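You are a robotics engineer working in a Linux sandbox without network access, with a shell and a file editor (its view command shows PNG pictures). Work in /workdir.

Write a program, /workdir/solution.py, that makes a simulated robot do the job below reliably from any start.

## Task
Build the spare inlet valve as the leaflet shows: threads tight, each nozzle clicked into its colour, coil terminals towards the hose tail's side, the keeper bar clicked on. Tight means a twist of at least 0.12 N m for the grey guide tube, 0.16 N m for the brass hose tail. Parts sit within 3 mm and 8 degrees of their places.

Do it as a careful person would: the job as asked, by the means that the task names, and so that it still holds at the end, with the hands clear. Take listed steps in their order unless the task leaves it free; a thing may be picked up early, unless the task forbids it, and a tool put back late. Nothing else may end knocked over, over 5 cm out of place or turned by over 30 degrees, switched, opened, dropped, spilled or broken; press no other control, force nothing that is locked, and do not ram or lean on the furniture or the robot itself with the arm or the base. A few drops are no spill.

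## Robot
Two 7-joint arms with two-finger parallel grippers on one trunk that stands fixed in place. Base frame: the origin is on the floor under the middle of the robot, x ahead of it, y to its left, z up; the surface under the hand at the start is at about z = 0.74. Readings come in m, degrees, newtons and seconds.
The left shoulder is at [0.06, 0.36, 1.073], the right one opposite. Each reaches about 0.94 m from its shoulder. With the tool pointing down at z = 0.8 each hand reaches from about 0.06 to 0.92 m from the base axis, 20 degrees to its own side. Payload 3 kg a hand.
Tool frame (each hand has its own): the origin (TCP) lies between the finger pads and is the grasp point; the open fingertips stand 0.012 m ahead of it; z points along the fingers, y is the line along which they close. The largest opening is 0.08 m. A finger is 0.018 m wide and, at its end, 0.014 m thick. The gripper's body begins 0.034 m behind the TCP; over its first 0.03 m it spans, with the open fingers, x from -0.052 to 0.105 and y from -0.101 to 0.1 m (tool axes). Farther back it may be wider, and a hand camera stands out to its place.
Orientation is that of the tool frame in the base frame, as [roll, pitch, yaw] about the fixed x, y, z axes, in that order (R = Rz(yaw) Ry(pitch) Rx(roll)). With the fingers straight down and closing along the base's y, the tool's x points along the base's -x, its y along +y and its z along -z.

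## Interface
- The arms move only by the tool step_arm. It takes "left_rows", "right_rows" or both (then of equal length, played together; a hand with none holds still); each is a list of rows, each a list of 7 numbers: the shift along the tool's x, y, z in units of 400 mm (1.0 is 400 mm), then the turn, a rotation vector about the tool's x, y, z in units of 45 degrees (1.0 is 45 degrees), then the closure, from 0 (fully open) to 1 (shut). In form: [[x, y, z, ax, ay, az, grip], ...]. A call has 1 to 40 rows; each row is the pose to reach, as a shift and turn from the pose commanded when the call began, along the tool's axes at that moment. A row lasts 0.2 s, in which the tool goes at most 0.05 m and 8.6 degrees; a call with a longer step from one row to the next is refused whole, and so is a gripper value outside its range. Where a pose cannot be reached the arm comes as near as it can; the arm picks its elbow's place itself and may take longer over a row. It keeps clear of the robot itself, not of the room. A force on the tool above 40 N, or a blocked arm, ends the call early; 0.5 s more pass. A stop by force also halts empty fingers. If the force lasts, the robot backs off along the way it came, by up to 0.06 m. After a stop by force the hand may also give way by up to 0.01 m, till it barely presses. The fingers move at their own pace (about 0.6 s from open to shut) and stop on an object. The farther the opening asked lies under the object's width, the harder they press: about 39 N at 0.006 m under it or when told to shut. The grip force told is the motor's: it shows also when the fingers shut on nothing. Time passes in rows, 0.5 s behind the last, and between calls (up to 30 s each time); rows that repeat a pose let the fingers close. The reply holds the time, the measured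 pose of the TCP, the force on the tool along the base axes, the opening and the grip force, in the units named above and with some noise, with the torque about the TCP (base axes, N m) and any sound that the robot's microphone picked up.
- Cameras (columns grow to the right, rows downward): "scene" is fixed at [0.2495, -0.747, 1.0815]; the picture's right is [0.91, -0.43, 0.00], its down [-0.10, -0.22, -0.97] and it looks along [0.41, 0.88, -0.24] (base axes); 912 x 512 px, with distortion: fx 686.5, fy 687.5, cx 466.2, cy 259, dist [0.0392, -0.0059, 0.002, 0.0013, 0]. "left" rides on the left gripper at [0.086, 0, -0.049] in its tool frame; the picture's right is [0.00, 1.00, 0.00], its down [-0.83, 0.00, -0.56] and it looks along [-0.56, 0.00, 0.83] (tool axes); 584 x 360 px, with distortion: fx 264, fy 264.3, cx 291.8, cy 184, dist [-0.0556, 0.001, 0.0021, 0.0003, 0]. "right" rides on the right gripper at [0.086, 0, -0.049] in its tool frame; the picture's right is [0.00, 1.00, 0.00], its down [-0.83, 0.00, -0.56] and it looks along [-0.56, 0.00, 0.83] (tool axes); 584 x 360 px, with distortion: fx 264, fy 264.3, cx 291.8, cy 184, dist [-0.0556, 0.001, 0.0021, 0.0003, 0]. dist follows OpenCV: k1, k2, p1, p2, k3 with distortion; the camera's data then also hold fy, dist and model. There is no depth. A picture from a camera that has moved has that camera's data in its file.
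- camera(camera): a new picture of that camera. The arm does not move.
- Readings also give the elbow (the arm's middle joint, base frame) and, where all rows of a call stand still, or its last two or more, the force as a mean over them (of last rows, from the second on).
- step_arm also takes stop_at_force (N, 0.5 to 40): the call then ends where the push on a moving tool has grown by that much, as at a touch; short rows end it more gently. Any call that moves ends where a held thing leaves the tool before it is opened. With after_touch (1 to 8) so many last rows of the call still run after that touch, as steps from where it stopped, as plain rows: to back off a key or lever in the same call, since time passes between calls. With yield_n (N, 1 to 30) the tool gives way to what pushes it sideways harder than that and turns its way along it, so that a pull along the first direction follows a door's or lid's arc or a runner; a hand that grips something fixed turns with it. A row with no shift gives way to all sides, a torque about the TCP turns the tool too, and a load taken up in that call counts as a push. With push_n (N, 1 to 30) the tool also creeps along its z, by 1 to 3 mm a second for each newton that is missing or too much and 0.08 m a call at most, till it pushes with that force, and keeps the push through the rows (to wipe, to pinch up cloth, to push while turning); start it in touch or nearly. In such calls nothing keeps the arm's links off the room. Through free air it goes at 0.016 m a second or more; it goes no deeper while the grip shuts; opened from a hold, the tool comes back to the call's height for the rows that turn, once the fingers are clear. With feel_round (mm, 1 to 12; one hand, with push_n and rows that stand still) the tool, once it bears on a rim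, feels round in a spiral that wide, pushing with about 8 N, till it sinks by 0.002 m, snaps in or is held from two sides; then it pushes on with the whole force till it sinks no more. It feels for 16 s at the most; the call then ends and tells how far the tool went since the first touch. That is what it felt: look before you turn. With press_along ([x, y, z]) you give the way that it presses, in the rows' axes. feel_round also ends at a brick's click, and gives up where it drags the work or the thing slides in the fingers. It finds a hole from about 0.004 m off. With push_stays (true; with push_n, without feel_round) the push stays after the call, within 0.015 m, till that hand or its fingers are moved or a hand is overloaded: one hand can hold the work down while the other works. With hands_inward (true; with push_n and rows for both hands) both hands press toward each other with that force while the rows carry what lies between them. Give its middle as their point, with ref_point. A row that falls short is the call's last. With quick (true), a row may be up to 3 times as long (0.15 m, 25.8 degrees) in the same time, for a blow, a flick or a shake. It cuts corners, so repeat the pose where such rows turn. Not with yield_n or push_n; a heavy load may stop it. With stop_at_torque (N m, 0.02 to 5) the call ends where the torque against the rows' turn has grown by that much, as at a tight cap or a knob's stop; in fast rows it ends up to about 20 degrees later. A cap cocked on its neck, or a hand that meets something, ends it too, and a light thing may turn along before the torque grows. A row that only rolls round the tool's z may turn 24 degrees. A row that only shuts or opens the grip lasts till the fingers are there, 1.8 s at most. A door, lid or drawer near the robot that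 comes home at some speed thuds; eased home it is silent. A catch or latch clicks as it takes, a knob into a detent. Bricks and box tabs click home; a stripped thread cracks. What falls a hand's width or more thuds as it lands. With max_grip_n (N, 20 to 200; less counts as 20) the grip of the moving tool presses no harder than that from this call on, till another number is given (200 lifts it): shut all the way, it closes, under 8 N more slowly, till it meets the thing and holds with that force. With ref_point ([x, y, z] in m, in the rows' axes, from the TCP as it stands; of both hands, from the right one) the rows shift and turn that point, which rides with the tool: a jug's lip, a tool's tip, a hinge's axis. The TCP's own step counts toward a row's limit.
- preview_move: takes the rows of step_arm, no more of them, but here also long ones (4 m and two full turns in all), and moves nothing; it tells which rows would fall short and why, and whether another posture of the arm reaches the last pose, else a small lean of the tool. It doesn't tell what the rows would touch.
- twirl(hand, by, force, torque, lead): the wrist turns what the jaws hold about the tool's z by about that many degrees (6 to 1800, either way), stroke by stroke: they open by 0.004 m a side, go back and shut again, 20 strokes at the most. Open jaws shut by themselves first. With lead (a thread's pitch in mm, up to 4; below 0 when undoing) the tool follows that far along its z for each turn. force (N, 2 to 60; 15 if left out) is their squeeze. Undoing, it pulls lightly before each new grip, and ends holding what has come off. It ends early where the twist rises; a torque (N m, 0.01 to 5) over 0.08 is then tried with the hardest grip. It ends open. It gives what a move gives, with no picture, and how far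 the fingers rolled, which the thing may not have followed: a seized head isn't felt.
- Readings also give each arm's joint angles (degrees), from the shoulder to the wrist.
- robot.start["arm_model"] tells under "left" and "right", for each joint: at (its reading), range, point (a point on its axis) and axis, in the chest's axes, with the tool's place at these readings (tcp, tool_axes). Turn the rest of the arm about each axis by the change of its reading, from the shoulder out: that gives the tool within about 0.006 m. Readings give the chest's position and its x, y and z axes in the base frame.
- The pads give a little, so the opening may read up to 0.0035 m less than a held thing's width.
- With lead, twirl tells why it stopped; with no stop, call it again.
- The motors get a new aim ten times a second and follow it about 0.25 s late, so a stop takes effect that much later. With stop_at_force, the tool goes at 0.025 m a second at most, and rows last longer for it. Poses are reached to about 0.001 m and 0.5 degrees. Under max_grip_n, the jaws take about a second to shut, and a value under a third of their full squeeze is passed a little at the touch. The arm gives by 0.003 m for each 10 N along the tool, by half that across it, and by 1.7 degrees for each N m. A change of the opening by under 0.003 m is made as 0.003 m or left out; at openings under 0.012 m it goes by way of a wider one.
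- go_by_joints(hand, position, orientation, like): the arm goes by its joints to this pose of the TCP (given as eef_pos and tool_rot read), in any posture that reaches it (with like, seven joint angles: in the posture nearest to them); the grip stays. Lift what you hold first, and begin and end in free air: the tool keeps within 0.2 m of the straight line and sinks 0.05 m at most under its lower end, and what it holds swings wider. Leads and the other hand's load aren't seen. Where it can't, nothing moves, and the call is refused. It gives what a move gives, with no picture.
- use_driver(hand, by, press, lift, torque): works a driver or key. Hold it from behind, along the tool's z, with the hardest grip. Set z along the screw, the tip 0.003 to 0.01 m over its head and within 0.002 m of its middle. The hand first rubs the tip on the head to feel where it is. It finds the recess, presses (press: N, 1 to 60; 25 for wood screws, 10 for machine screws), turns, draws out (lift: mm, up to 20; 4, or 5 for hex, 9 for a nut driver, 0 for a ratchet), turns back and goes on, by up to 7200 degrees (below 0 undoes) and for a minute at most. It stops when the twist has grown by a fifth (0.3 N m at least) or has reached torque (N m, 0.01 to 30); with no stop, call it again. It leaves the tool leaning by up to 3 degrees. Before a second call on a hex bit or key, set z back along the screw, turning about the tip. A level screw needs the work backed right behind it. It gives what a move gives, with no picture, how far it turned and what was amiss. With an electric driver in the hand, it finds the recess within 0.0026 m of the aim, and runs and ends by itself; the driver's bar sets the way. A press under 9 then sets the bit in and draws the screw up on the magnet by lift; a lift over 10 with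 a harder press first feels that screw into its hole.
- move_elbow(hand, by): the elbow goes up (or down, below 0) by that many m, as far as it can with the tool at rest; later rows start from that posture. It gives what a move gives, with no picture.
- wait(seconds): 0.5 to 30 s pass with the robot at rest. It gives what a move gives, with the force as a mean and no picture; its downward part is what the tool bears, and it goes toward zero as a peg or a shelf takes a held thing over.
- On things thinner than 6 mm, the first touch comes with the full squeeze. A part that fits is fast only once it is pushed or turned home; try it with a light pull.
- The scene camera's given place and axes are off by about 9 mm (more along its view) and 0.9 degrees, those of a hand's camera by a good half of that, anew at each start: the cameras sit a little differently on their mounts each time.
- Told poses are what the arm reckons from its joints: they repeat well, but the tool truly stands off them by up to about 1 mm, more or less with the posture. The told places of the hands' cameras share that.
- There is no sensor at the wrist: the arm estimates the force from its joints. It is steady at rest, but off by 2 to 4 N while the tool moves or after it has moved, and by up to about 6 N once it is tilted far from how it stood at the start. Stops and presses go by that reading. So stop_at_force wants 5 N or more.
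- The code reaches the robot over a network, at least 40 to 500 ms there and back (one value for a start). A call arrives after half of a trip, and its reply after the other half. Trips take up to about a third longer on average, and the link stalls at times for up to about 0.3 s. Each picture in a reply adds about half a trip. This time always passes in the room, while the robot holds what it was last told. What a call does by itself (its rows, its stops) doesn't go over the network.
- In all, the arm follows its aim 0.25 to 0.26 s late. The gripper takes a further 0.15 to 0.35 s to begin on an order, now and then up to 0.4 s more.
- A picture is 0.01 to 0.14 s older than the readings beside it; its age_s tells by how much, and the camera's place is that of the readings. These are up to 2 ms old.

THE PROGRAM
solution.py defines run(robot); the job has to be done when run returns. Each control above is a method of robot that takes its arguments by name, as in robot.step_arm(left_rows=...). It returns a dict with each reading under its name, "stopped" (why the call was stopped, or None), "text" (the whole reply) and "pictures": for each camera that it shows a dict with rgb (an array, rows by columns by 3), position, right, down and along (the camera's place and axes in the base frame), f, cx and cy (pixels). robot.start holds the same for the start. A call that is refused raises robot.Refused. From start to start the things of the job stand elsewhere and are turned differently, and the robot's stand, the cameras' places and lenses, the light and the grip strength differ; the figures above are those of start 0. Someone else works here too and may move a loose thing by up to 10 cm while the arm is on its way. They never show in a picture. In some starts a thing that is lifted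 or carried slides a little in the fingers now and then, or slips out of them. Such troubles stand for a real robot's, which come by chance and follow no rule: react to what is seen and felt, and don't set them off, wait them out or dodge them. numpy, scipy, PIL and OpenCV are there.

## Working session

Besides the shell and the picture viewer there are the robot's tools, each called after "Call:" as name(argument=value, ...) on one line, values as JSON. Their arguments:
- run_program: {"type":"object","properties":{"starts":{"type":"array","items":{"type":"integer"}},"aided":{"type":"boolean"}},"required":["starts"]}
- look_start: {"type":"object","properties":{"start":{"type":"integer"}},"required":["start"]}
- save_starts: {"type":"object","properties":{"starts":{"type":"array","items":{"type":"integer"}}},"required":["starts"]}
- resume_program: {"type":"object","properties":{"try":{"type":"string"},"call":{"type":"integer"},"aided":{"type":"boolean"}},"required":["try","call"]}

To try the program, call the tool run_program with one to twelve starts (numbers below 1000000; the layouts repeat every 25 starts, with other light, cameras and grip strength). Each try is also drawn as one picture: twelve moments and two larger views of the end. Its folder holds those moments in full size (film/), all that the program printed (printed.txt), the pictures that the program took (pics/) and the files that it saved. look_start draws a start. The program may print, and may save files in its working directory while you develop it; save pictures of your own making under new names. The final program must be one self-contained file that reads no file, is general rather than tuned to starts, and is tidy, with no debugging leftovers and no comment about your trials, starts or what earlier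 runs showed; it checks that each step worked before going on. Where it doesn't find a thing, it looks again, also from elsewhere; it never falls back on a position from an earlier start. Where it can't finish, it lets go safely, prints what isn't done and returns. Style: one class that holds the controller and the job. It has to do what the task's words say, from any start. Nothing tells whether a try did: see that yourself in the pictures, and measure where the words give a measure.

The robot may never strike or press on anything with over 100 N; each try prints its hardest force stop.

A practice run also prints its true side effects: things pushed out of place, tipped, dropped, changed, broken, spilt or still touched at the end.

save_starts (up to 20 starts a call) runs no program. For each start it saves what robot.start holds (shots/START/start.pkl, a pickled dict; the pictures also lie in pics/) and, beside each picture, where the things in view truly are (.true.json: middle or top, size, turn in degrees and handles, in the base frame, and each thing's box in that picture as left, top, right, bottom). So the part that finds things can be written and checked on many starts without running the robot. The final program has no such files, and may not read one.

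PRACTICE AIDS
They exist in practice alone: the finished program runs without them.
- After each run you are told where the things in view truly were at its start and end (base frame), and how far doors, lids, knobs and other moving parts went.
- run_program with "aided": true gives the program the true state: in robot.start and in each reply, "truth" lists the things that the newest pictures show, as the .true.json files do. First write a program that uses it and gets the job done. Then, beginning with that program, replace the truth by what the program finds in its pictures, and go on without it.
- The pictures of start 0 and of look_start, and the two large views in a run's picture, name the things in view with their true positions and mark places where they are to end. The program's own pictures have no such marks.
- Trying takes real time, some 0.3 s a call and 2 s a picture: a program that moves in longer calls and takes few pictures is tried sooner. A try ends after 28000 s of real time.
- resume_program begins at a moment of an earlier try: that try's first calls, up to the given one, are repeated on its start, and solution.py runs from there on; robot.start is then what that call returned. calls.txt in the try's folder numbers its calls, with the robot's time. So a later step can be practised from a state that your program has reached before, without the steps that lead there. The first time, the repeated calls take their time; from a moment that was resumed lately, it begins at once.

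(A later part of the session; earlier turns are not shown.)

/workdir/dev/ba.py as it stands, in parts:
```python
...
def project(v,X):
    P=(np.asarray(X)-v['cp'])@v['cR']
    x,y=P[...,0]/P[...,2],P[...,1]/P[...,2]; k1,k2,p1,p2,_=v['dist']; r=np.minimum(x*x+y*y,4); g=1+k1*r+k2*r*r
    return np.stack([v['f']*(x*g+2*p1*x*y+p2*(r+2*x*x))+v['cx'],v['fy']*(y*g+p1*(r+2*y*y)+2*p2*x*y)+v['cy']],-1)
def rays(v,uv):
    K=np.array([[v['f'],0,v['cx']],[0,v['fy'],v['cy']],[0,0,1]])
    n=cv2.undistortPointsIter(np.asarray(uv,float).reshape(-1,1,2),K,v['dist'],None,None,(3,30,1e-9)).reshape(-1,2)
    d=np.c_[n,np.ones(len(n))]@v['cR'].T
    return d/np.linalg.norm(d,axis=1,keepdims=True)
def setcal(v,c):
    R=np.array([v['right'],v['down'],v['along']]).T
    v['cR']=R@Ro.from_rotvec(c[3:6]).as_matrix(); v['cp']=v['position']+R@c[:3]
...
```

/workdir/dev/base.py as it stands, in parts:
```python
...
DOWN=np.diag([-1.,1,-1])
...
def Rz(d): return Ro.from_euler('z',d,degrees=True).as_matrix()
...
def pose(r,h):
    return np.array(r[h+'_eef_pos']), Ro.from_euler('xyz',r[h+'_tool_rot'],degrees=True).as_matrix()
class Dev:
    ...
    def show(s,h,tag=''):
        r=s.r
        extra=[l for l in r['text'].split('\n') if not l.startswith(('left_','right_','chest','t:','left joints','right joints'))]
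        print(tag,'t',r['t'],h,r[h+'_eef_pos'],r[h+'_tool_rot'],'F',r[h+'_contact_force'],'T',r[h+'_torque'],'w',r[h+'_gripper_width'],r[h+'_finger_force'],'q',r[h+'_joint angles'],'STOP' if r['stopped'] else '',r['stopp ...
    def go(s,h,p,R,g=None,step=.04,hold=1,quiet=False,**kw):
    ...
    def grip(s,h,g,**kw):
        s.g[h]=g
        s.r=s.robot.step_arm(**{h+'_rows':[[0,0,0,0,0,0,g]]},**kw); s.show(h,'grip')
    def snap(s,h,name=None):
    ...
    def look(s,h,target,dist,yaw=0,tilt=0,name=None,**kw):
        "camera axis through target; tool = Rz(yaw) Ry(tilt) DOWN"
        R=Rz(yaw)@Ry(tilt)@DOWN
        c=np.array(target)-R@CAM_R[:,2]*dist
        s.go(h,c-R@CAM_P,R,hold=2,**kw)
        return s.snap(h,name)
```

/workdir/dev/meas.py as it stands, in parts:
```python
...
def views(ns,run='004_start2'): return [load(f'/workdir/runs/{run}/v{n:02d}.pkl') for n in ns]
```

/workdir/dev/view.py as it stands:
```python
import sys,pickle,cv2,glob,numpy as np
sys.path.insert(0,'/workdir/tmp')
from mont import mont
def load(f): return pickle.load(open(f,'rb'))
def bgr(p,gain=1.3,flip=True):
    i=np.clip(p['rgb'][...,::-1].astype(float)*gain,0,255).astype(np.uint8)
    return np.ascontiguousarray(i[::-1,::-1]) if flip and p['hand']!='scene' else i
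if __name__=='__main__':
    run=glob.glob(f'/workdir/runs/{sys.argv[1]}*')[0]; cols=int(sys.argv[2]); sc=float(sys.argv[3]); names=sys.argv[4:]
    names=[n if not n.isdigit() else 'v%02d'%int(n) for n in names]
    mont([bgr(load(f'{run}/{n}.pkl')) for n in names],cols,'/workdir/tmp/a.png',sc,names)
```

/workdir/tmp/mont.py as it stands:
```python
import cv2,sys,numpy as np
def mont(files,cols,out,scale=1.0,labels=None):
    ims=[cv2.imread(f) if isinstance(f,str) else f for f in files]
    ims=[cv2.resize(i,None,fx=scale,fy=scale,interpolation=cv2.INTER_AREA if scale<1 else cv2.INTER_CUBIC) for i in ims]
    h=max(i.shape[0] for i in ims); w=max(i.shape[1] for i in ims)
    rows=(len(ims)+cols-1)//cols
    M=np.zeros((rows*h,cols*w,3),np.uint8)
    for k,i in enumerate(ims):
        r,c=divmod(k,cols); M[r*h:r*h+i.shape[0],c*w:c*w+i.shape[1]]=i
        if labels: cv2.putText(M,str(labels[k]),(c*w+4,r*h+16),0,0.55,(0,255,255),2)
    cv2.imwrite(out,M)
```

View /workdir/tmp/b.png

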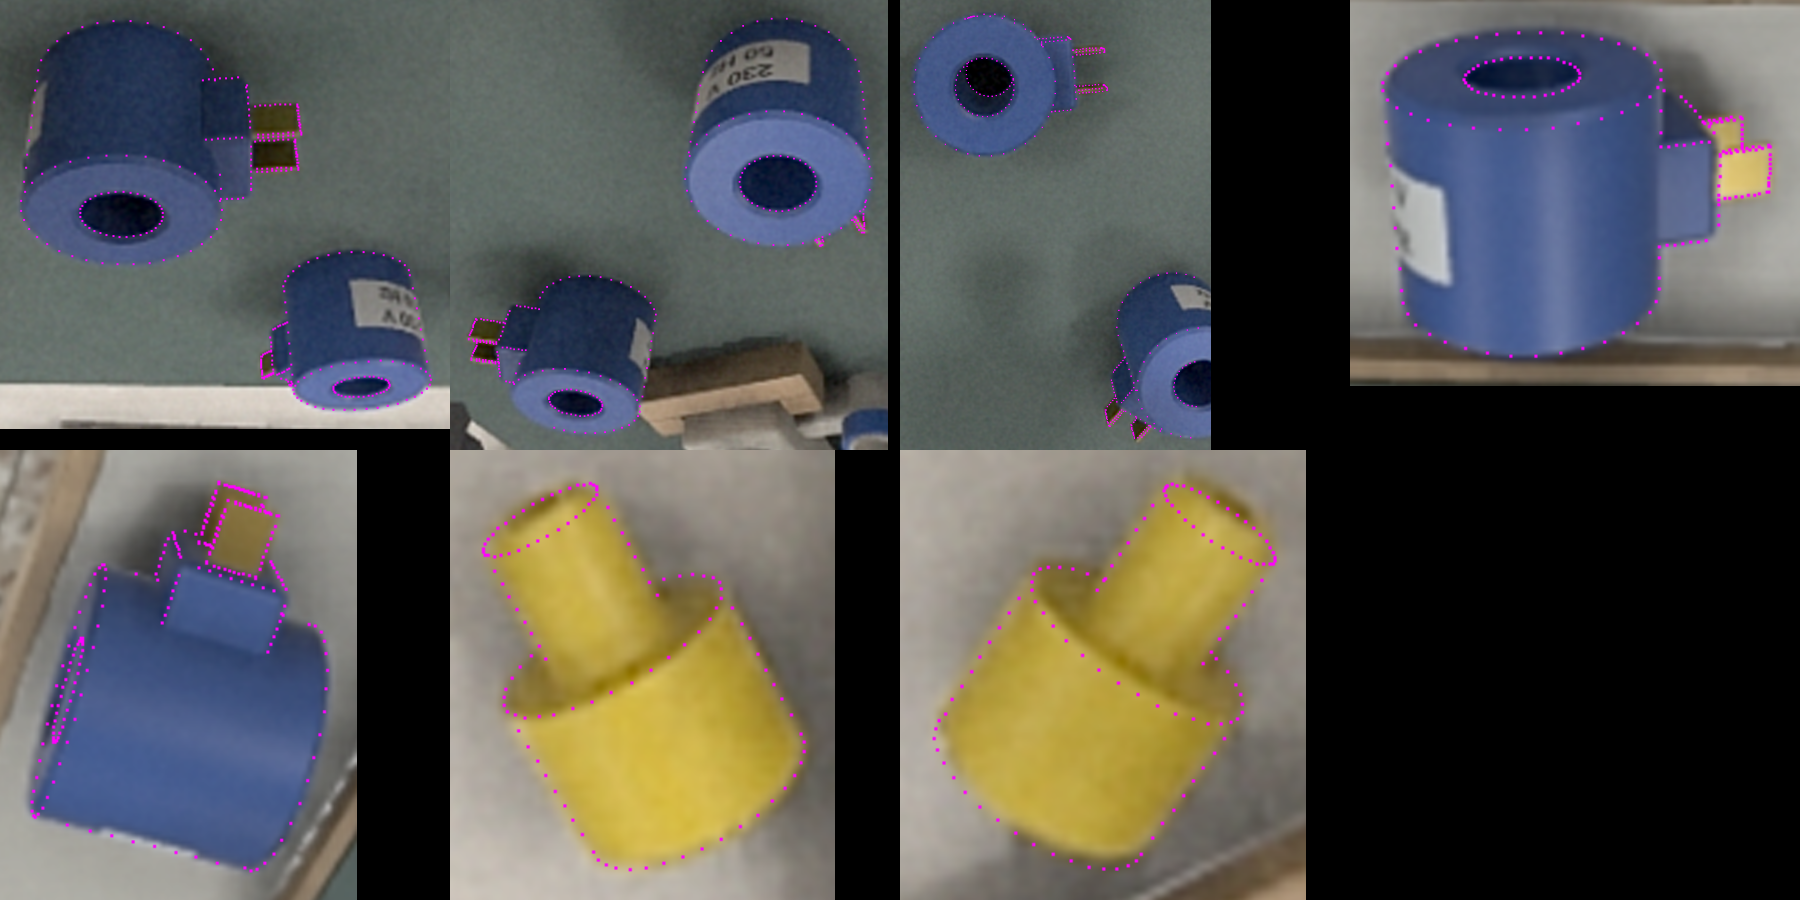

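View /workdir/tmp/a.png

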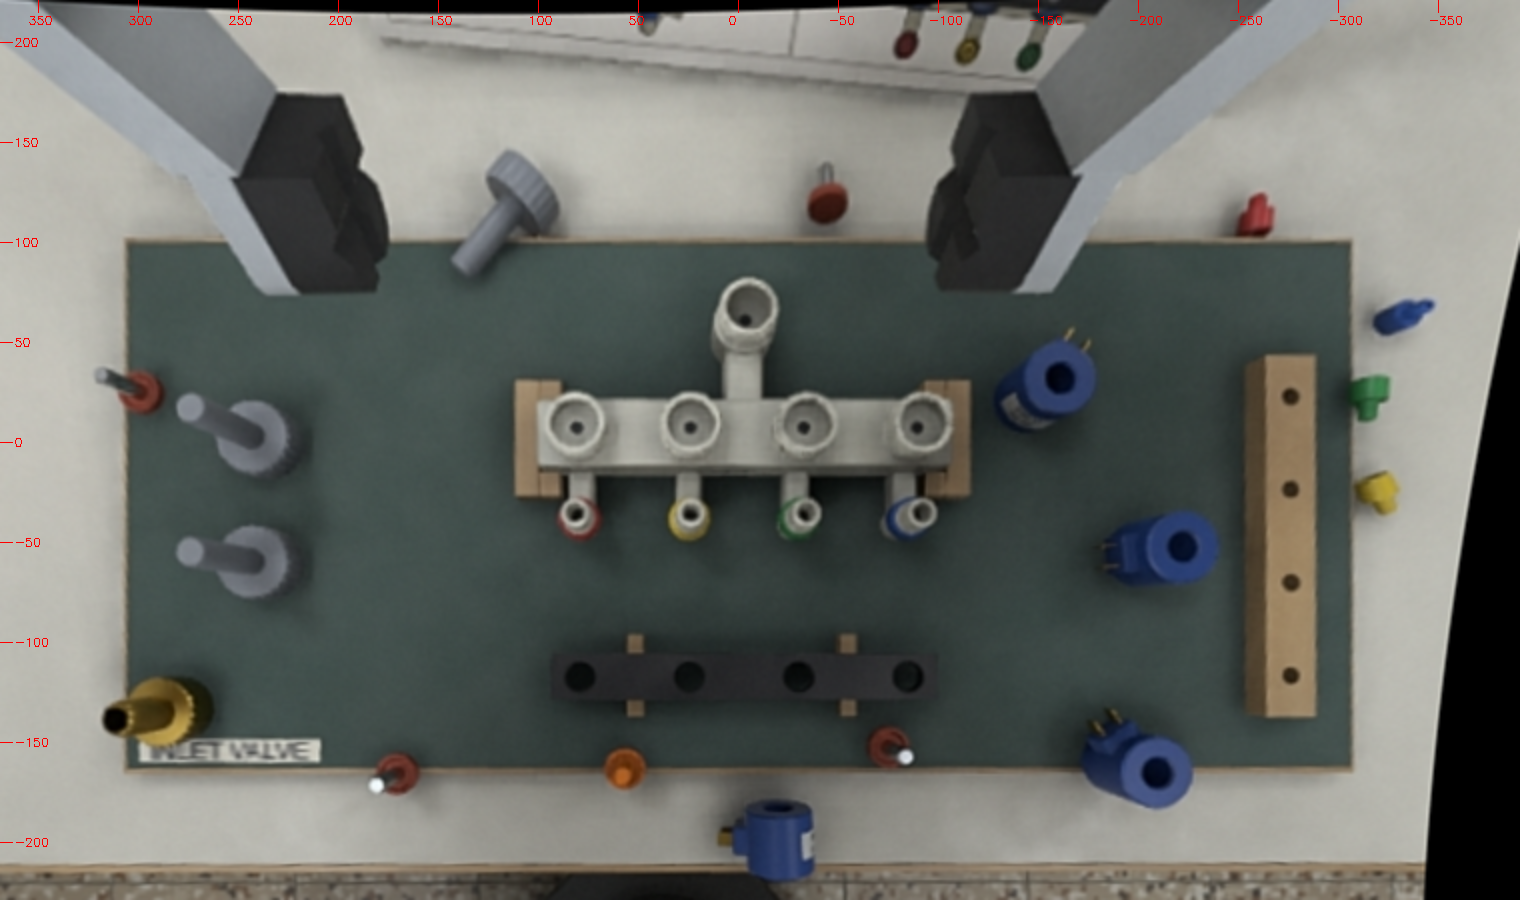

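```bash
cd /workdir/dev
cat > m_fing.py <<'E'
from meas import *
cal=pickle.load(open('/workdir/dev/cal2c.pkl','rb'))
ims=[]
for v in views([24,25,26,34]):
    setcal(v,cal[v['hand']])
    im=(255*(v['rgb'][250:360,100:330,::-1]/255.)**.6).astype(np.uint8); im=cv2.resize(im,None,fx=4,fy=4,interpolation=cv2.INTER_CUBIC)
    R=np.array([v['right'],v['down'],v['along']]).T@CAM_R.T; p=v['position']-R@CAM_P
    for y in (0,10,14):
      for x in(9,-9):
        X=np.array([[x,-(v['w']*500+y),z] for z in range(-9,13,3)])*1e-3
        for u in project(v,X@R.T+p): cv2.circle(im,tuple(((u-[100,250])*4+1.5).round().astype(int)),2,(0,0,255) if x>0 else (0,255,0),-1)
    ims.append(im)
mont(ims,2,'/workdir/tmp/a.png')
# coil label, unwrapped
ims=[]
for n,(x,y,yaw) in [(30,(602.89,-238.61,95.6)),(11,(680.09,-183.07,-33.7)),(3,(680.09,-183.07,-33.7))]:
    v=views([n])[0]; setcal(v,cal[v['hand']]); z,a=np.mgrid[31:-1:-.125,-60:60:.4]; t=np.radians(a+yaw+180)
    u=project(v,np.stack([x+16.5*np.cos(t),y+16.5*np.sin(t),751.3+z],-1)*1e-3).astype(np.float32)
    ims.append(cv2.remap(v['rgb'][...,::-1],u[...,0],u[...,1],cv2.INTER_CUBIC))
# leaflet plane
V=views([3,4,7,9,10,24,33]); sift=cv2.SIFT_create(enable_precise_upscale=True); pts=[]
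for v in V: setcal(v,cal[v['hand']]); k,v['de']=sift.detectAndCompute(cv2.cvtColor(v['rgb'],cv2.COLOR_RGB2GRAY),None); v['pt']=np.array([a.pt for a in k])
for i in range(len(V)):
  for j in range(i):
    a,b=V[i],V[j]
    for m,m2 in cv2.BFMatcher().knnMatch(a['de'],b['de'],k=2):
        if m.distance<.75*m2.distance:
            r,s=rays(a,[a['pt'][m.queryIdx]])[0],rays(b,[b['pt'][m.trainIdx]])[0]; t=np.linalg.lstsq(np.c_[r,-s],b['cp']-a['cp'],rcond=None)[0]; X=a['cp']+t[0]*r
            if np.linalg.norm(X-b['cp']-t[1]*s)<.001 and .83<X[0]<1.1 and X[2]>.745 and r@s<.995: pts.append(X)
pts=np.array(pts); f=least_squares(lambda c:pts[:,0]-c[0]-c[1]*(pts[:,1]+.073)-c[2]*(pts[:,2]-.74),[.85,0,.6],loss='cauchy',f_scale=.001); print(len(pts),f.x,np.median(abs(f.fun)),np.degrees(np.arctan(f.x[1:])))
c=f.x; e=np.array([c[1],1,0]);e/=np.linalg.norm(e); up=np.array([c[2],0,1]);up-=e*(up@e);up/=np.linalg.norm(up); b,a=np.mgrid[340:-20:-1,260:-260:-1]
for v in views([9,10,35][:2]):
    setcal(v,cal['left']); u=project(v,np.array([c[0],-.073,.74])+a[...,None]*e*1e-3+b[...,None]*up*1e-3).astype(np.float32); ims.append(cv2.remap(v['rgb'][...,::-1],u[...,0],u[...,1],cv2.INTER_CUBIC))
v=views([35])[0]; setcal(v,np.zeros(6)); u=project(v,np.array([c[0],-.073,.74])+a[...,None]*e*1e-3+b[...,None]*up*1e-3).astype(np.float32); ims.append(cv2.remap(v['rgb'][...,::-1],u[...,0],u[...,1],cv2.INTER_CUBIC))
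mont(ims,3,'/workdir/tmp/b.png')
E
python3 m_fing.py
```

```text
189 [0.8453935  0.09665142 0.57859382] 0.0008253965977878461 [ 5.52057068 30.05340885]
```

View /workdir/tmp/a.png

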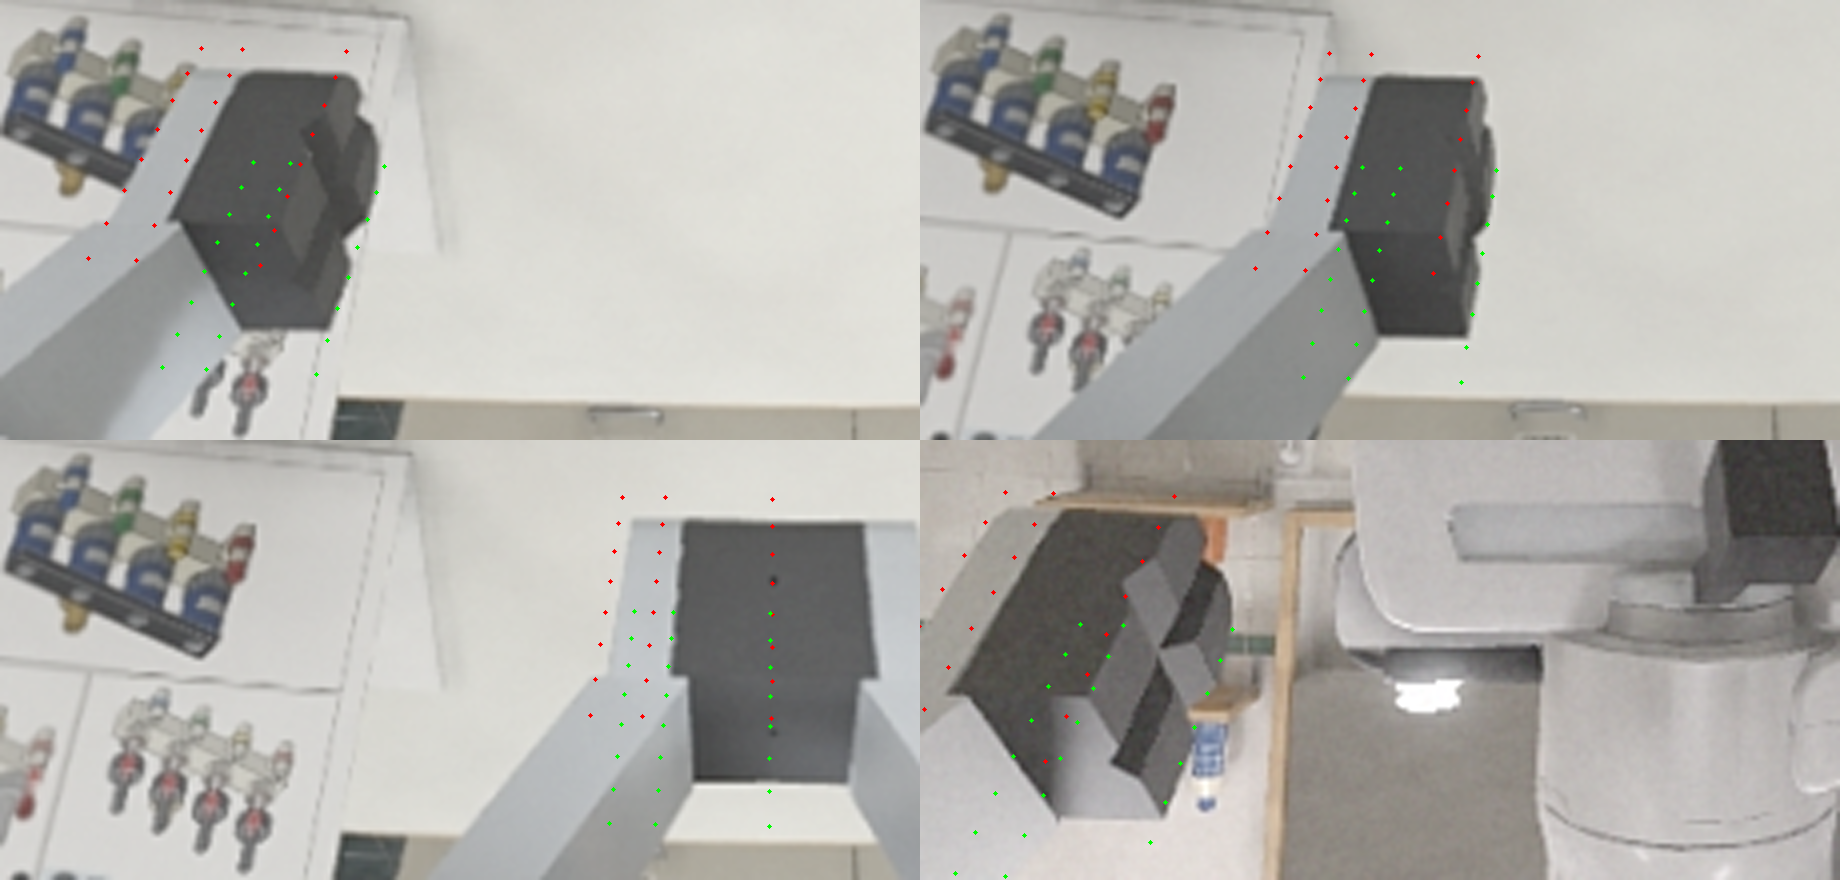

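View /workdir/tmp/b.png

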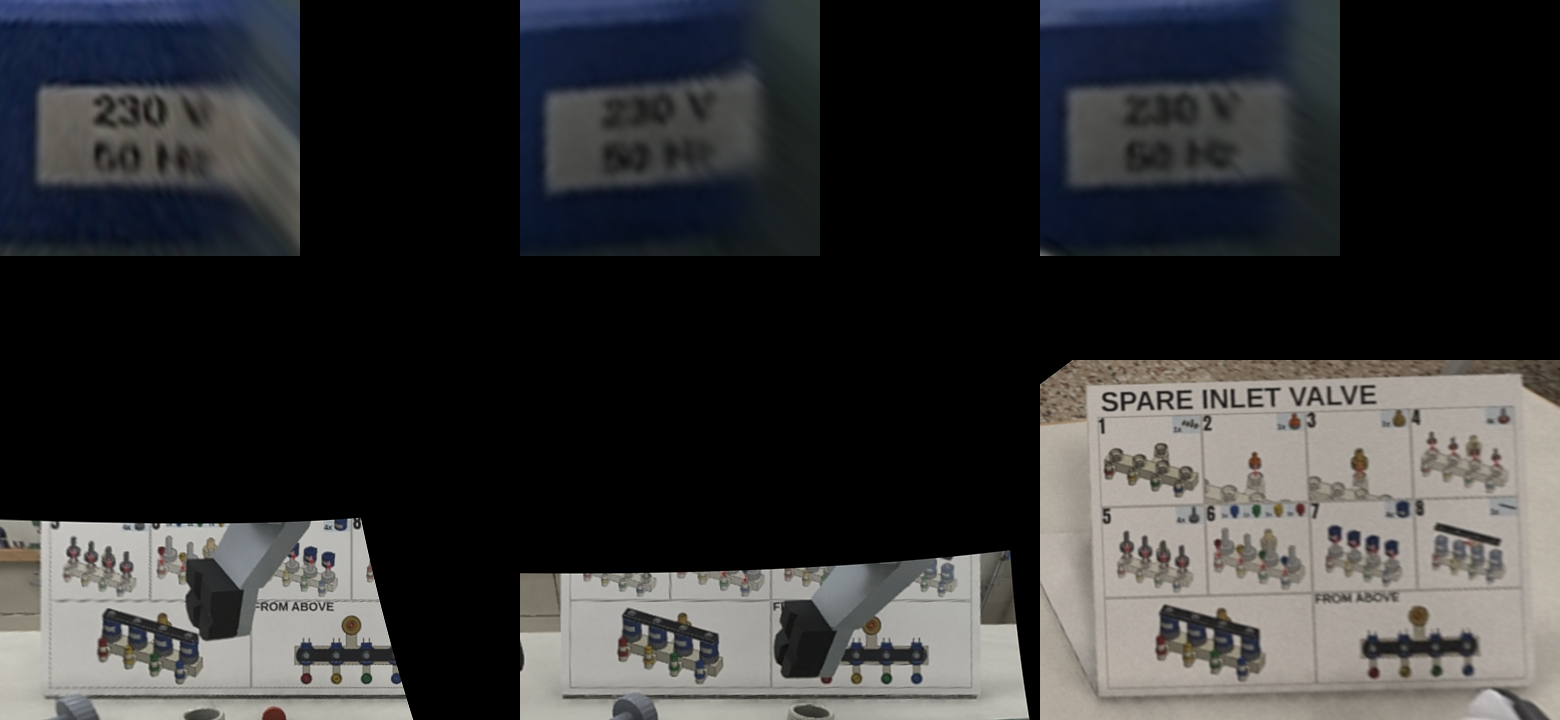

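```bash
cd /workdir
cat > solution.py <<'E'
import sys; sys.path.insert(0,'/workdir/dev')
from base import *
def run(robot):
    d=Dev(robot); L='left'
    d.go('right',[0.5,-0.45,1.05],DOWN,quiet=True)
    B=np.array([.658,-.0397,.751])
    def pick(p,h,w,R=DOWN):
        d.go(L,[p[0],p[1],.88],R,g=1-(w+.02)/.08,quiet=True)
        d.go(L,[p[0],p[1],.751+h+.02],R,quiet=True)
        d.go(L,[p[0],p[1],.751+h],R,hold=2)
        d.grip(L,1); d.snap(L)
        d.go(L,[p[0],p[1],.88],R,quiet=True)
    def lower(q,z0,z1,f=6):
        d.go(L,[q[0],q[1],.88],DOWN,quiet=True)
        d.go(L,[q[0],q[1],z0],DOWN,hold=2); d.snap(L)
        d.go(L,[q[0],q[1],z1],DOWN,step=.002,stop_at_force=f)
    def leave(w):
        d.grip(L,1-(w+.012)/.08); p,R=pose(d.r,L); d.go(L,p+[0,0,.04],R,quiet=True); d.snap(L)
    pick([.498,.017],.028,.008)
    q=B+[.052,0,0]
    lower(q,.751+.0353+.028+.008,.751+.018+.028); leave(.008)
    pick([.5257,.239],.034,.015)
    lower(q,.751+.055+.034,.751+.018+.034)
    for k in range(3):
        d.r=robot.twirl(hand=L,by=720,force=15,torque=.2,lead=1.5); d.show(L,'twirl'); d.snap(L)
        if k and 'twist' in d.r['text']: break
    p,R=pose(d.r,L); d.g[L]=.6; d.go(L,p+[0,0,.05],R); d.snap(L)
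    pick([.494,.1304],.024,.008)
    q=B+[0,.078,0]
    lower(q,.751+.0353+.024+.008,.751+.024+.024); leave(.008)
    pick([.598,.1955],.048,.012)
    lower(q,.751+.06+.048,.751+.018+.048)
    for k in range(3):
        d.r=robot.twirl(hand=L,by=720,force=15,torque=.16,lead=1.5); d.show(L,'twirl'); d.snap(L)
        if k and 'twist' in d.r['text']: break
    p,R=pose(d.r,L); d.g[L]=.6; d.go(L,p+[0,0,.05],R); d.snap(L)
    d.look(L,B+[0,.04,.04],.16,0,-20)
E
```

```text
(no output)
```

Call:
run_program(starts=[2])

```text
start 2: the program ran to its end; ended at 215 s after 61 calls; force stops 1, the hardest at 40 N; side effects: none; picture: runs/006_start2/film.png
truly, at the start (base frame, m): diaphragm plunger middle [0.789, -0.084, 0.747], turned 134.0 degrees; blue solenoid coil middle [0.505, -0.223, 0.766], turned -55.0 degrees; diaphragm plunger middle [0.494, 0.13, 0.764], turned 148.0 degrees; blue solenoid coil middle [0.602, -0.232, 0.766], turned 6.0 degrees; diaphragm plunger middle [0.507, -0.113, 0.764], turned -85.0 degrees; blue solenoid coil middle [0.686, -0.187, 0.766], turned -123.0 degrees; diaphragm plunger middle [0.683, 0.257, 0.764], turned 70.0 degrees; blue solenoid coil middle [0.462, -0.052, 0.754], turned 92.0 degrees; orange inlet strainer middle [0.498, 0.017, 0.765], turned -114.0 degrees; grey guide tube middle [0.763, 0.08, 0.757], turned 50.0 degrees; red flow nozzle middle [0.775, -0.302, 0.747], turned -6.0 degrees; grey guide tube middle [0.598, 0.195, 0.779], turned -90.0 degrees; yellow flow nozzle middle [0.634, -0.366, 0.747], turned -62.0 degrees; grey guide tube middle [0.658, 0.195, 0.779], turned -90.0 degrees; green flow nozzle middle [0.678, -0.348, 0.758], turned 87.0 degrees; grey guide tube middle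 [0.806, 0.231, 0.753], turned 100.0 degrees
truly, at the end (base frame, m): diaphragm plunger middle [0.789, -0.084, 0.747], turned 134.0 degrees; blue solenoid coil middle [0.505, -0.223, 0.766], turned -55.0 degrees; blue solenoid coil middle [0.602, -0.232, 0.766], turned 6.0 degrees; diaphragm plunger middle [0.507, -0.113, 0.764], turned -85.0 degrees; blue solenoid coil middle [0.686, -0.187, 0.766], turned -124.0 degrees; diaphragm plunger middle [0.683, 0.257, 0.764], turned 70.0 degrees; blue solenoid coil middle [0.462, -0.052, 0.754], turned 92.0 degrees; grey guide tube middle [0.763, 0.08, 0.757], turned 50.0 degrees; red flow nozzle middle [0.775, -0.302, 0.747], turned -6.0 degrees; grey guide tube middle [0.658, 0.038, 0.804], turned 29.0 degrees; yellow flow nozzle middle [0.634, -0.366, 0.747], turned -62.0 degrees; grey guide tube middle [0.658, 0.195, 0.779], turned -90.0 degrees; green flow nozzle middle [0.678, -0.348, 0.758], turned 87.0 degrees; grey guide tube middle [0.806, 0.231, 0.753], turned 100.0 degrees; blue flow nozzle middle [0.724, -0.376, 0.75], turned -77.0 degrees; brass hose tail middle [0.71, -0.04, 0.795], turned -17.0 degrees
ce on the tool changed by as much as was asked; the commanded pose now lies on the row's line, as far along as the tool got"]
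grip t 122.4 left [0.6579, 0.0384, 0.8035] [179.9, 0.0, 180.0] F [-2.3, -0.4, 0.1] T [-0.08, -0.2, 0.29] w 0.02 0.0 q [26.5, 43.3, 2.0, 95.7, -2.3, 41.0, 29.6]   ['stops so far: 1, the hardest at 40 N']
go t 127.6 left [0.5973, 0.1957, 0.799] [-179.8, 0.0, 179.9] F [1.0, 0.5, 0.5] T [-0.11, 0.06, 0.22] w 0.032 0.0 q [16.2, 28.9, 0.7, 123.9, -0.4, 27.2, 17.1]   ['stops so far: 1, the hardest at 40 N']
grip t 128.8 left [0.5972, 0.1956, 0.7989] [179.7, -0.1, 179.9] F [0.7, 0.5, 0.3] T [-0.2, 0.0, 0.26] w 0.013 32.2 q [16.8, 28.9, 0.3, 123.8, -0.9, 27.5, 17.7]   ['stops so far: 1, the hardest at 40 N']
go t 133.3 left [0.6584, 0.039, 0.8587] [179.9, -0.1, 179.9] F [-0.8, 0.4, -0.1] T [-0.09, -0.16, 0.3] w 0.013 32.6 q [25.7, 37.6, 2.9, 96.5, -2.5, 46.1, 29.6]   ['stops so far: 1, the hardest at 40 N']
go t 136.3 left [0.6587, 0.0385, 0.84] [179.9, -0.1, 179.9] F [-0.3, 0.1, 0.6] T [-0.23, -0.06, 0.27] w 0.013 32.2 q [25.8, 39.6, 2.8, 96.1, -2.6, 44.5, 29.7] STOP stopped in row 12 (left hand): the force on the tool changed by as much as was asked; the commanded pose now lies on the row's line, as far along as the tool got ['stops so far: 1, the hardest at 40 N', "stopped in row 12 (left hand): the force on the tool changed by as much as was asked; the commanded pose now lies on the row's line, as far along as the tool got"]
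twirl t 176.9 left [0.6575, 0.0388, 0.8376] [-179.7, -0.5, -0.3] F [1.7, 0.8, -0.3] T [-0.22, 0.1, 0.33] w 0.0218 0.0 q [-0.3, 45.7, 33.5, 95.4, -32.3, 48.6, -133.2]   ['stops so far: 1, the hardest at 40 N', 'fingers rolled: 720.0', 'strokes: 5']
twirl t 211.1 left [0.6577, 0.038, 0.8368] [-179.8, 0.2, 102.3] F [-1.1, 0.5, -0.4] T [-0.13, -0.13, 0.34] w 0.0204 0.1 q [14.7, 41.0, 15.5, 96.0, -14.0, 44.9, -41.2] STOP the twist at the wrist rose to the torque asked for ['stops so far: 1, the hardest at 40 N', 'fingers rolled: 254.0', 'strokes: 4', 'stopped: the twist at the wrist rose to the torque asked for']
go t 212.3 left [0.6573, 0.0382, 0.887] [-179.8, 0.2, 102.3] F [-0.3, -0.2, 0.0] T [-0.06, -0.19, 0.22] w 0.0324 0.0 q [13.8, 36.0, 16.8, 96.3, -12.5, 49.5, -42.0]   ['stops so far: 1, the hardest at 40 N']
go t 215.3 left [0.6257, -0.0001, 0.8677] [179.9, 19.9, 180.0] F [-1.6, -0.2, 1.7] T [-0.3, -0.07, 0.07] w 0.0324 0.0 q [43.7, 31.6, -11.2, 112.1, -15.4, 21.0, 48.5]   ['stops so far: 1, the hardest at 40 N']
```

```bash
cd /workdir; cut -c1-330 runs/006_start2/printed.txt | sed 's/stopped in row.*as far along as the tool got//' | head -19; python3 dev/view.py 006 4 .8 $(ls runs/006_start2/*.pkl | xargs -n1 basename | sed 's/.pkl//')
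```

```text
go t 6.2 left [0.4989, 0.0172, 0.7798] [180.0, -0.1, -180.0] F [1.3, -0.2, -0.2] T [0.02, 0.15, 0.29] w 0.0275 0.1 q [31.8, 31.2, 5.6, 124.2, -6.8, 24.9, 42.8]   []
grip t 7.3 left [0.4989, 0.0172, 0.7794] [180.0, -0.1, -180.0] F [1.0, -0.3, -0.7] T [0.0, 0.1, 0.25] w 0.0067 32.4 q [31.8, 31.2, 5.6, 124.2, -6.8, 24.9, 42.8]   []
go t 12.0 left [0.7097, -0.0406, 0.8219] [179.9, 0.2, -180.0] F [-1.1, 0.9, -1.5] T [-0.17, -0.21, 0.18] w 0.0067 31.7 q [28.5, 57.3, 4.8, 66.8, -5.1, 56.0, 34.0]   []
go t 15.4 left [0.7101, -0.0401, 0.8013] [179.9, 0.2, -180.0] F [-1.6, 0.1, 0.3] T [-0.12, -0.27, 0.28] w 0.0067 32.5 q [28.6, 59.5, 4.6, 65.9, -5.1, 54.7, 34.0] STOP  [
grip t 16.6 left [0.7101, -0.0401, 0.8012] [179.9, 0.2, -180.0] F [-1.7, 0.2, 0.0] T [-0.13, -0.27, 0.28] w 0.0197 0.1 q [28.6, 59.5, 4.6, 65.9, -5.1, 54.7, 34.0]   []
go t 22.7 left [0.5262, 0.2391, 0.7851] [-179.8, 0.0, -180.0] F [-1.4, 0.0, -0.1] T [-0.07, -0.17, 0.29] w 0.0347 0.0 q [12.0, 22.7, 2.1, 139.6, -2.1, 17.8, 15.9]   []
grip t 23.9 left [0.5261, 0.2391, 0.7847] [-179.8, 0.0, -180.0] F [-1.6, -0.9, 0.3] T [0.0, -0.2, 0.32] w 0.0161 31.8 q [12.0, 22.8, 2.1, 139.6, -2.1, 17.7, 15.9]   []
go t 28.9 left [0.7099, -0.0397, 0.8402] [179.9, 0.2, 180.0] F [0.3, 0.9, -0.8] T [-0.15, 0.03, 0.25] w 0.0159 31.9 q [28.1, 55.4, 5.4, 67.4, -5.5, 57.3, 34.1]   []
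go t 32.9 left [0.7101, -0.0395, 0.8141] [180.0, -0.1, 180.0] F [0.0, 0.1, 0.4] T [-0.05, -0.09, 0.34] w 0.0157 32.6 q [28.1, 58.3, 5.3, 66.2, -5.5, 55.8, 34.0] STOP  ["
twirl t 67.7 left [0.7105, -0.0397, 0.8117] [-179.6, -0.6, 119.7] F [-0.1, 0.0, 0.9] T [-0.28, -0.04, 0.21] w 0.0157 5.5 q [25.5, 59.4, 9.4, 64.8, -9.6, 57.3, -24.6] STOP the force on the tool passed its limit at 40 N (the readings are from after the stop); the commanded pose is now the measured one ['stops so far: 1, the hardes
twirl t 105.0 left [0.7099, -0.0399, 0.8101] [-179.6, -0.6, 44.0] F [0.8, -0.3, 0.0] T [-0.03, -0.1, 0.26] w 0.026 0.0 q [19.2, 60.7, 19.7, 65.2, -21.2, 57.6, -95.0] STOP the twist at the wrist rose to the torque asked for ['stops so far: 1, the hardest at 40 N', 'fingers rolled: 487.0', 'strokes: 5', 'stopped: the twist at the 
go t 106.2 left [0.7097, -0.0404, 0.8604] [-179.6, -0.6, 44.0] F [1.6, 0.8, -0.4] T [-0.32, 0.07, 0.33] w 0.032 0.0 q [18.5, 55.9, 20.7, 66.4, -20.3, 61.3, -95.3]   ['stops so far: 1, the hardest at 40 N']
go t 112.9 left [0.4942, 0.1305, 0.7754] [-180.0, 0.0, -179.7] F [0.5, -0.7, 0.3] T [-0.04, 0.07, 0.2] w 0.0281 0.2 q [26.2, 25.2, 1.4, 137.4, -1.9, 17.5, 29.6]   ['stops so far: 1, the hardest at 40 N']
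grip t 114.0 left [0.4942, 0.1305, 0.7754] [-180.0, 0.0, -179.7] F [0.6, -0.6, 0.4] T [-0.08, 0.07, 0.19] w 0.007 31.8 q [26.2, 25.2, 1.4, 137.4, -1.9, 17.5, 29.6]   ['stops so far: 1, the hardest at 40 N']
go t 118.5 left [0.6586, 0.0377, 0.8191] [179.9, 0.0, 180.0] F [-0.7, -1.0, 0.7] T [-0.01, -0.23, 0.33] w 0.007 31.7 q [26.5, 41.7, 2.1, 95.9, -2.2, 42.4, 29.6]   ['stops so far: 1, the hardest at 40 N']
go t 121.2 left [0.6579, 0.0384, 0.8036] [179.9, 0.0, 180.0] F [-2.2, -0.3, 0.3] T [-0.09, -0.2, 0.29] w 0.007 32.1 q [26.5, 43.3, 2.0, 95.7, -2.3, 41.0, 29.6] STOP  ['s
grip t 122.4 left [0.6579, 0.0384, 0.8035] [179.9, 0.0, 180.0] F [-2.3, -0.4, 0.1] T [-0.08, -0.2, 0.29] w 0.02 0.0 q [26.5, 43.3, 2.0, 95.7, -2.3, 41.0, 29.6]   ['stops so far: 1, the hardest at 40 N']
go t 127.6 left [0.5973, 0.1957, 0.799] [-179.8, 0.0, 179.9] F [1.0, 0.5, 0.5] T [-0.11, 0.06, 0.22] w 0.032 0.0 q [16.2, 28.9, 0.7, 123.9, -0.4, 27.2, 17.1]   ['stops so far: 1, the hardest at 40 N']
grip t 128.8 left [0.5972, 0.1956, 0.7989] [179.7, -0.1, 179.9] F [0.7, 0.5, 0.3] T [-0.2, 0.0, 0.26] w 0.013 32.2 q [16.8, 28.9, 0.3, 123.8, -0.9, 27.5, 17.7]   ['stops so far: 1, the hardest at 40 N']
```

View /workdir/tmp/a.png

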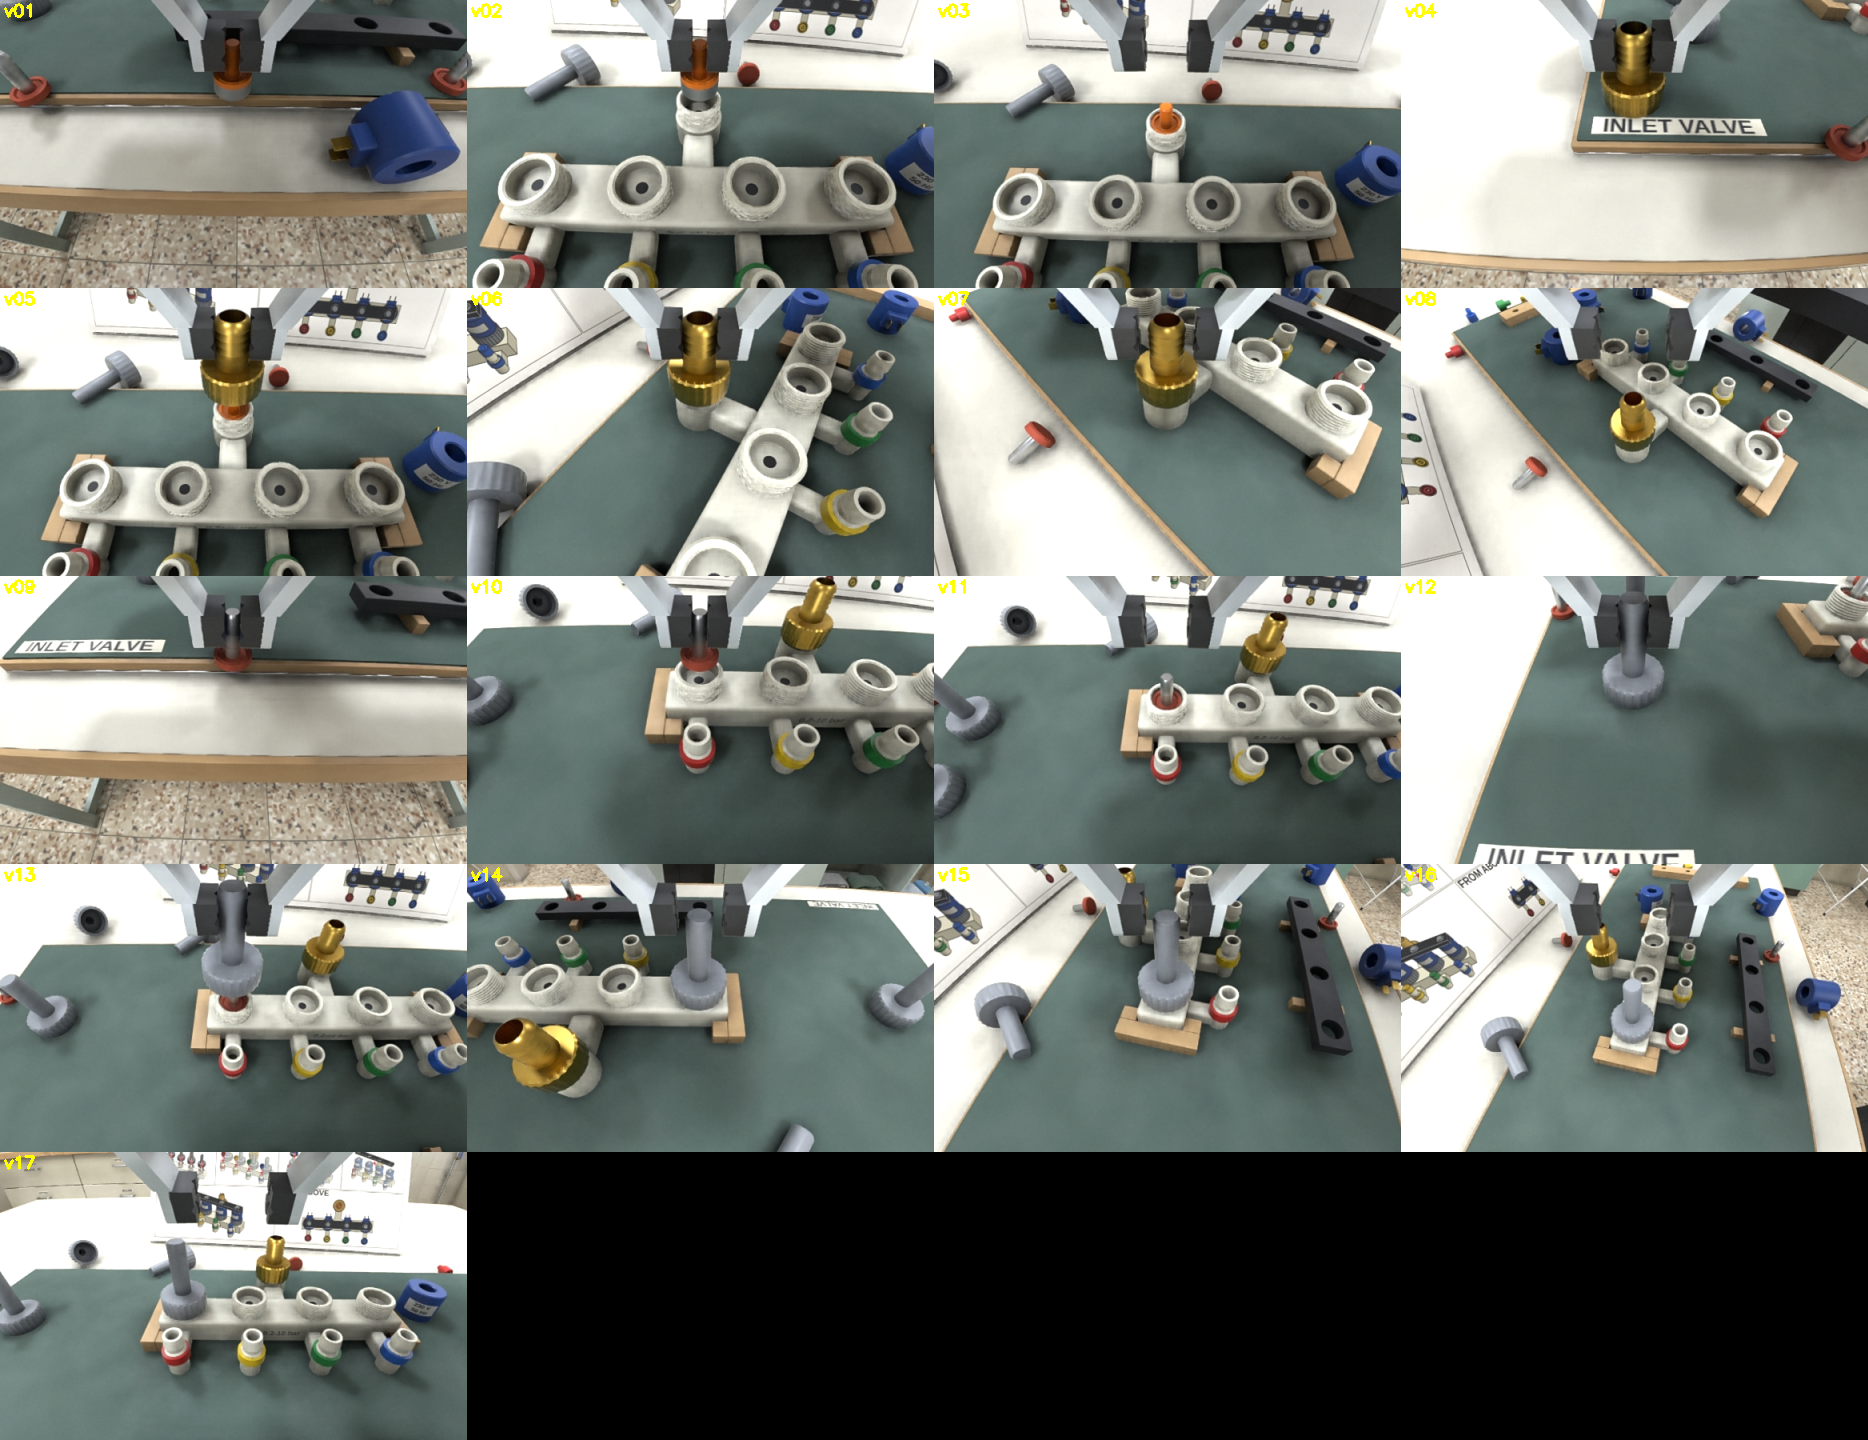

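```bash
cd /workdir; tail -8 runs/006_start2/calls.txt; sed -n 10p runs/006_start2/printed.txt | cut -c300-; cat > solution.py <<'E'
import sys; sys.path.insert(0,'/workdir/dev')
from base import *
def run(robot):
    d=Dev(robot); L='left'
    B=np.array([.658,-.0397,.751])
    def curve(q,z,w,steps):
        d.go(L,[q[0],q[1],.88],Rz(40)@DOWN,g=1-(w+.012)/.08,quiet=True)
        d.go(L,[q[0],q[1],z],Rz(40)@DOWN,hold=2,step=.02)
        d.grip(L,1); a=0
        for s in steps:
            a+=s
            d.r=robot.step_arm(left_rows=[[0,0,0,0,0,s/45*k/2,1] for k in(1,2,2,2)])
            r=d.r; print(a,r['left_tool_rot'][2],'Tz',r['left_torque'][2],'Fz',r['left_contact_force'][2],r['left_gripper_width'],r['stopped'] or '',[l for l in r['text'].split('\n') if 'sound' in l or 'crack' in l],[(t['name'][:5],t['yaw'],t['centre'][2]) for t in r['truth'] if abs(t['centre'][0]-q[0])+abs(t['centre'][1]-q[1])<.01])
        d.grip(L,1-(w+.012)/.08); d.snap(L); d.go(L,[q[0],q[1],.88],pose(d.r,L)[1],quiet=True)
    curve(B+[0,.078,0],.822,.012,[3]*8+[6]*6+[-3]*6+[-6]*8)
    curve(B+[.052,0,0],.789,.034,[3]*8+[6]*12)
E
```

```text
54 176.9 s twirl
55 176.9 s camera
56 211.1 s twirl
57 211.1 s camera
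58 212.3 s step_arm
59 212.3 s camera
60 215.3 s step_arm
61 215.3 s camera
e ['stops so far: 1, the hardest at 40 N', 'stopped: the force on the tool passed its limit at 40 N (the readings are from after the stop); the commanded pose is now the measured one', 'fingers rolled: 600.0', 'strokes: 4']
```

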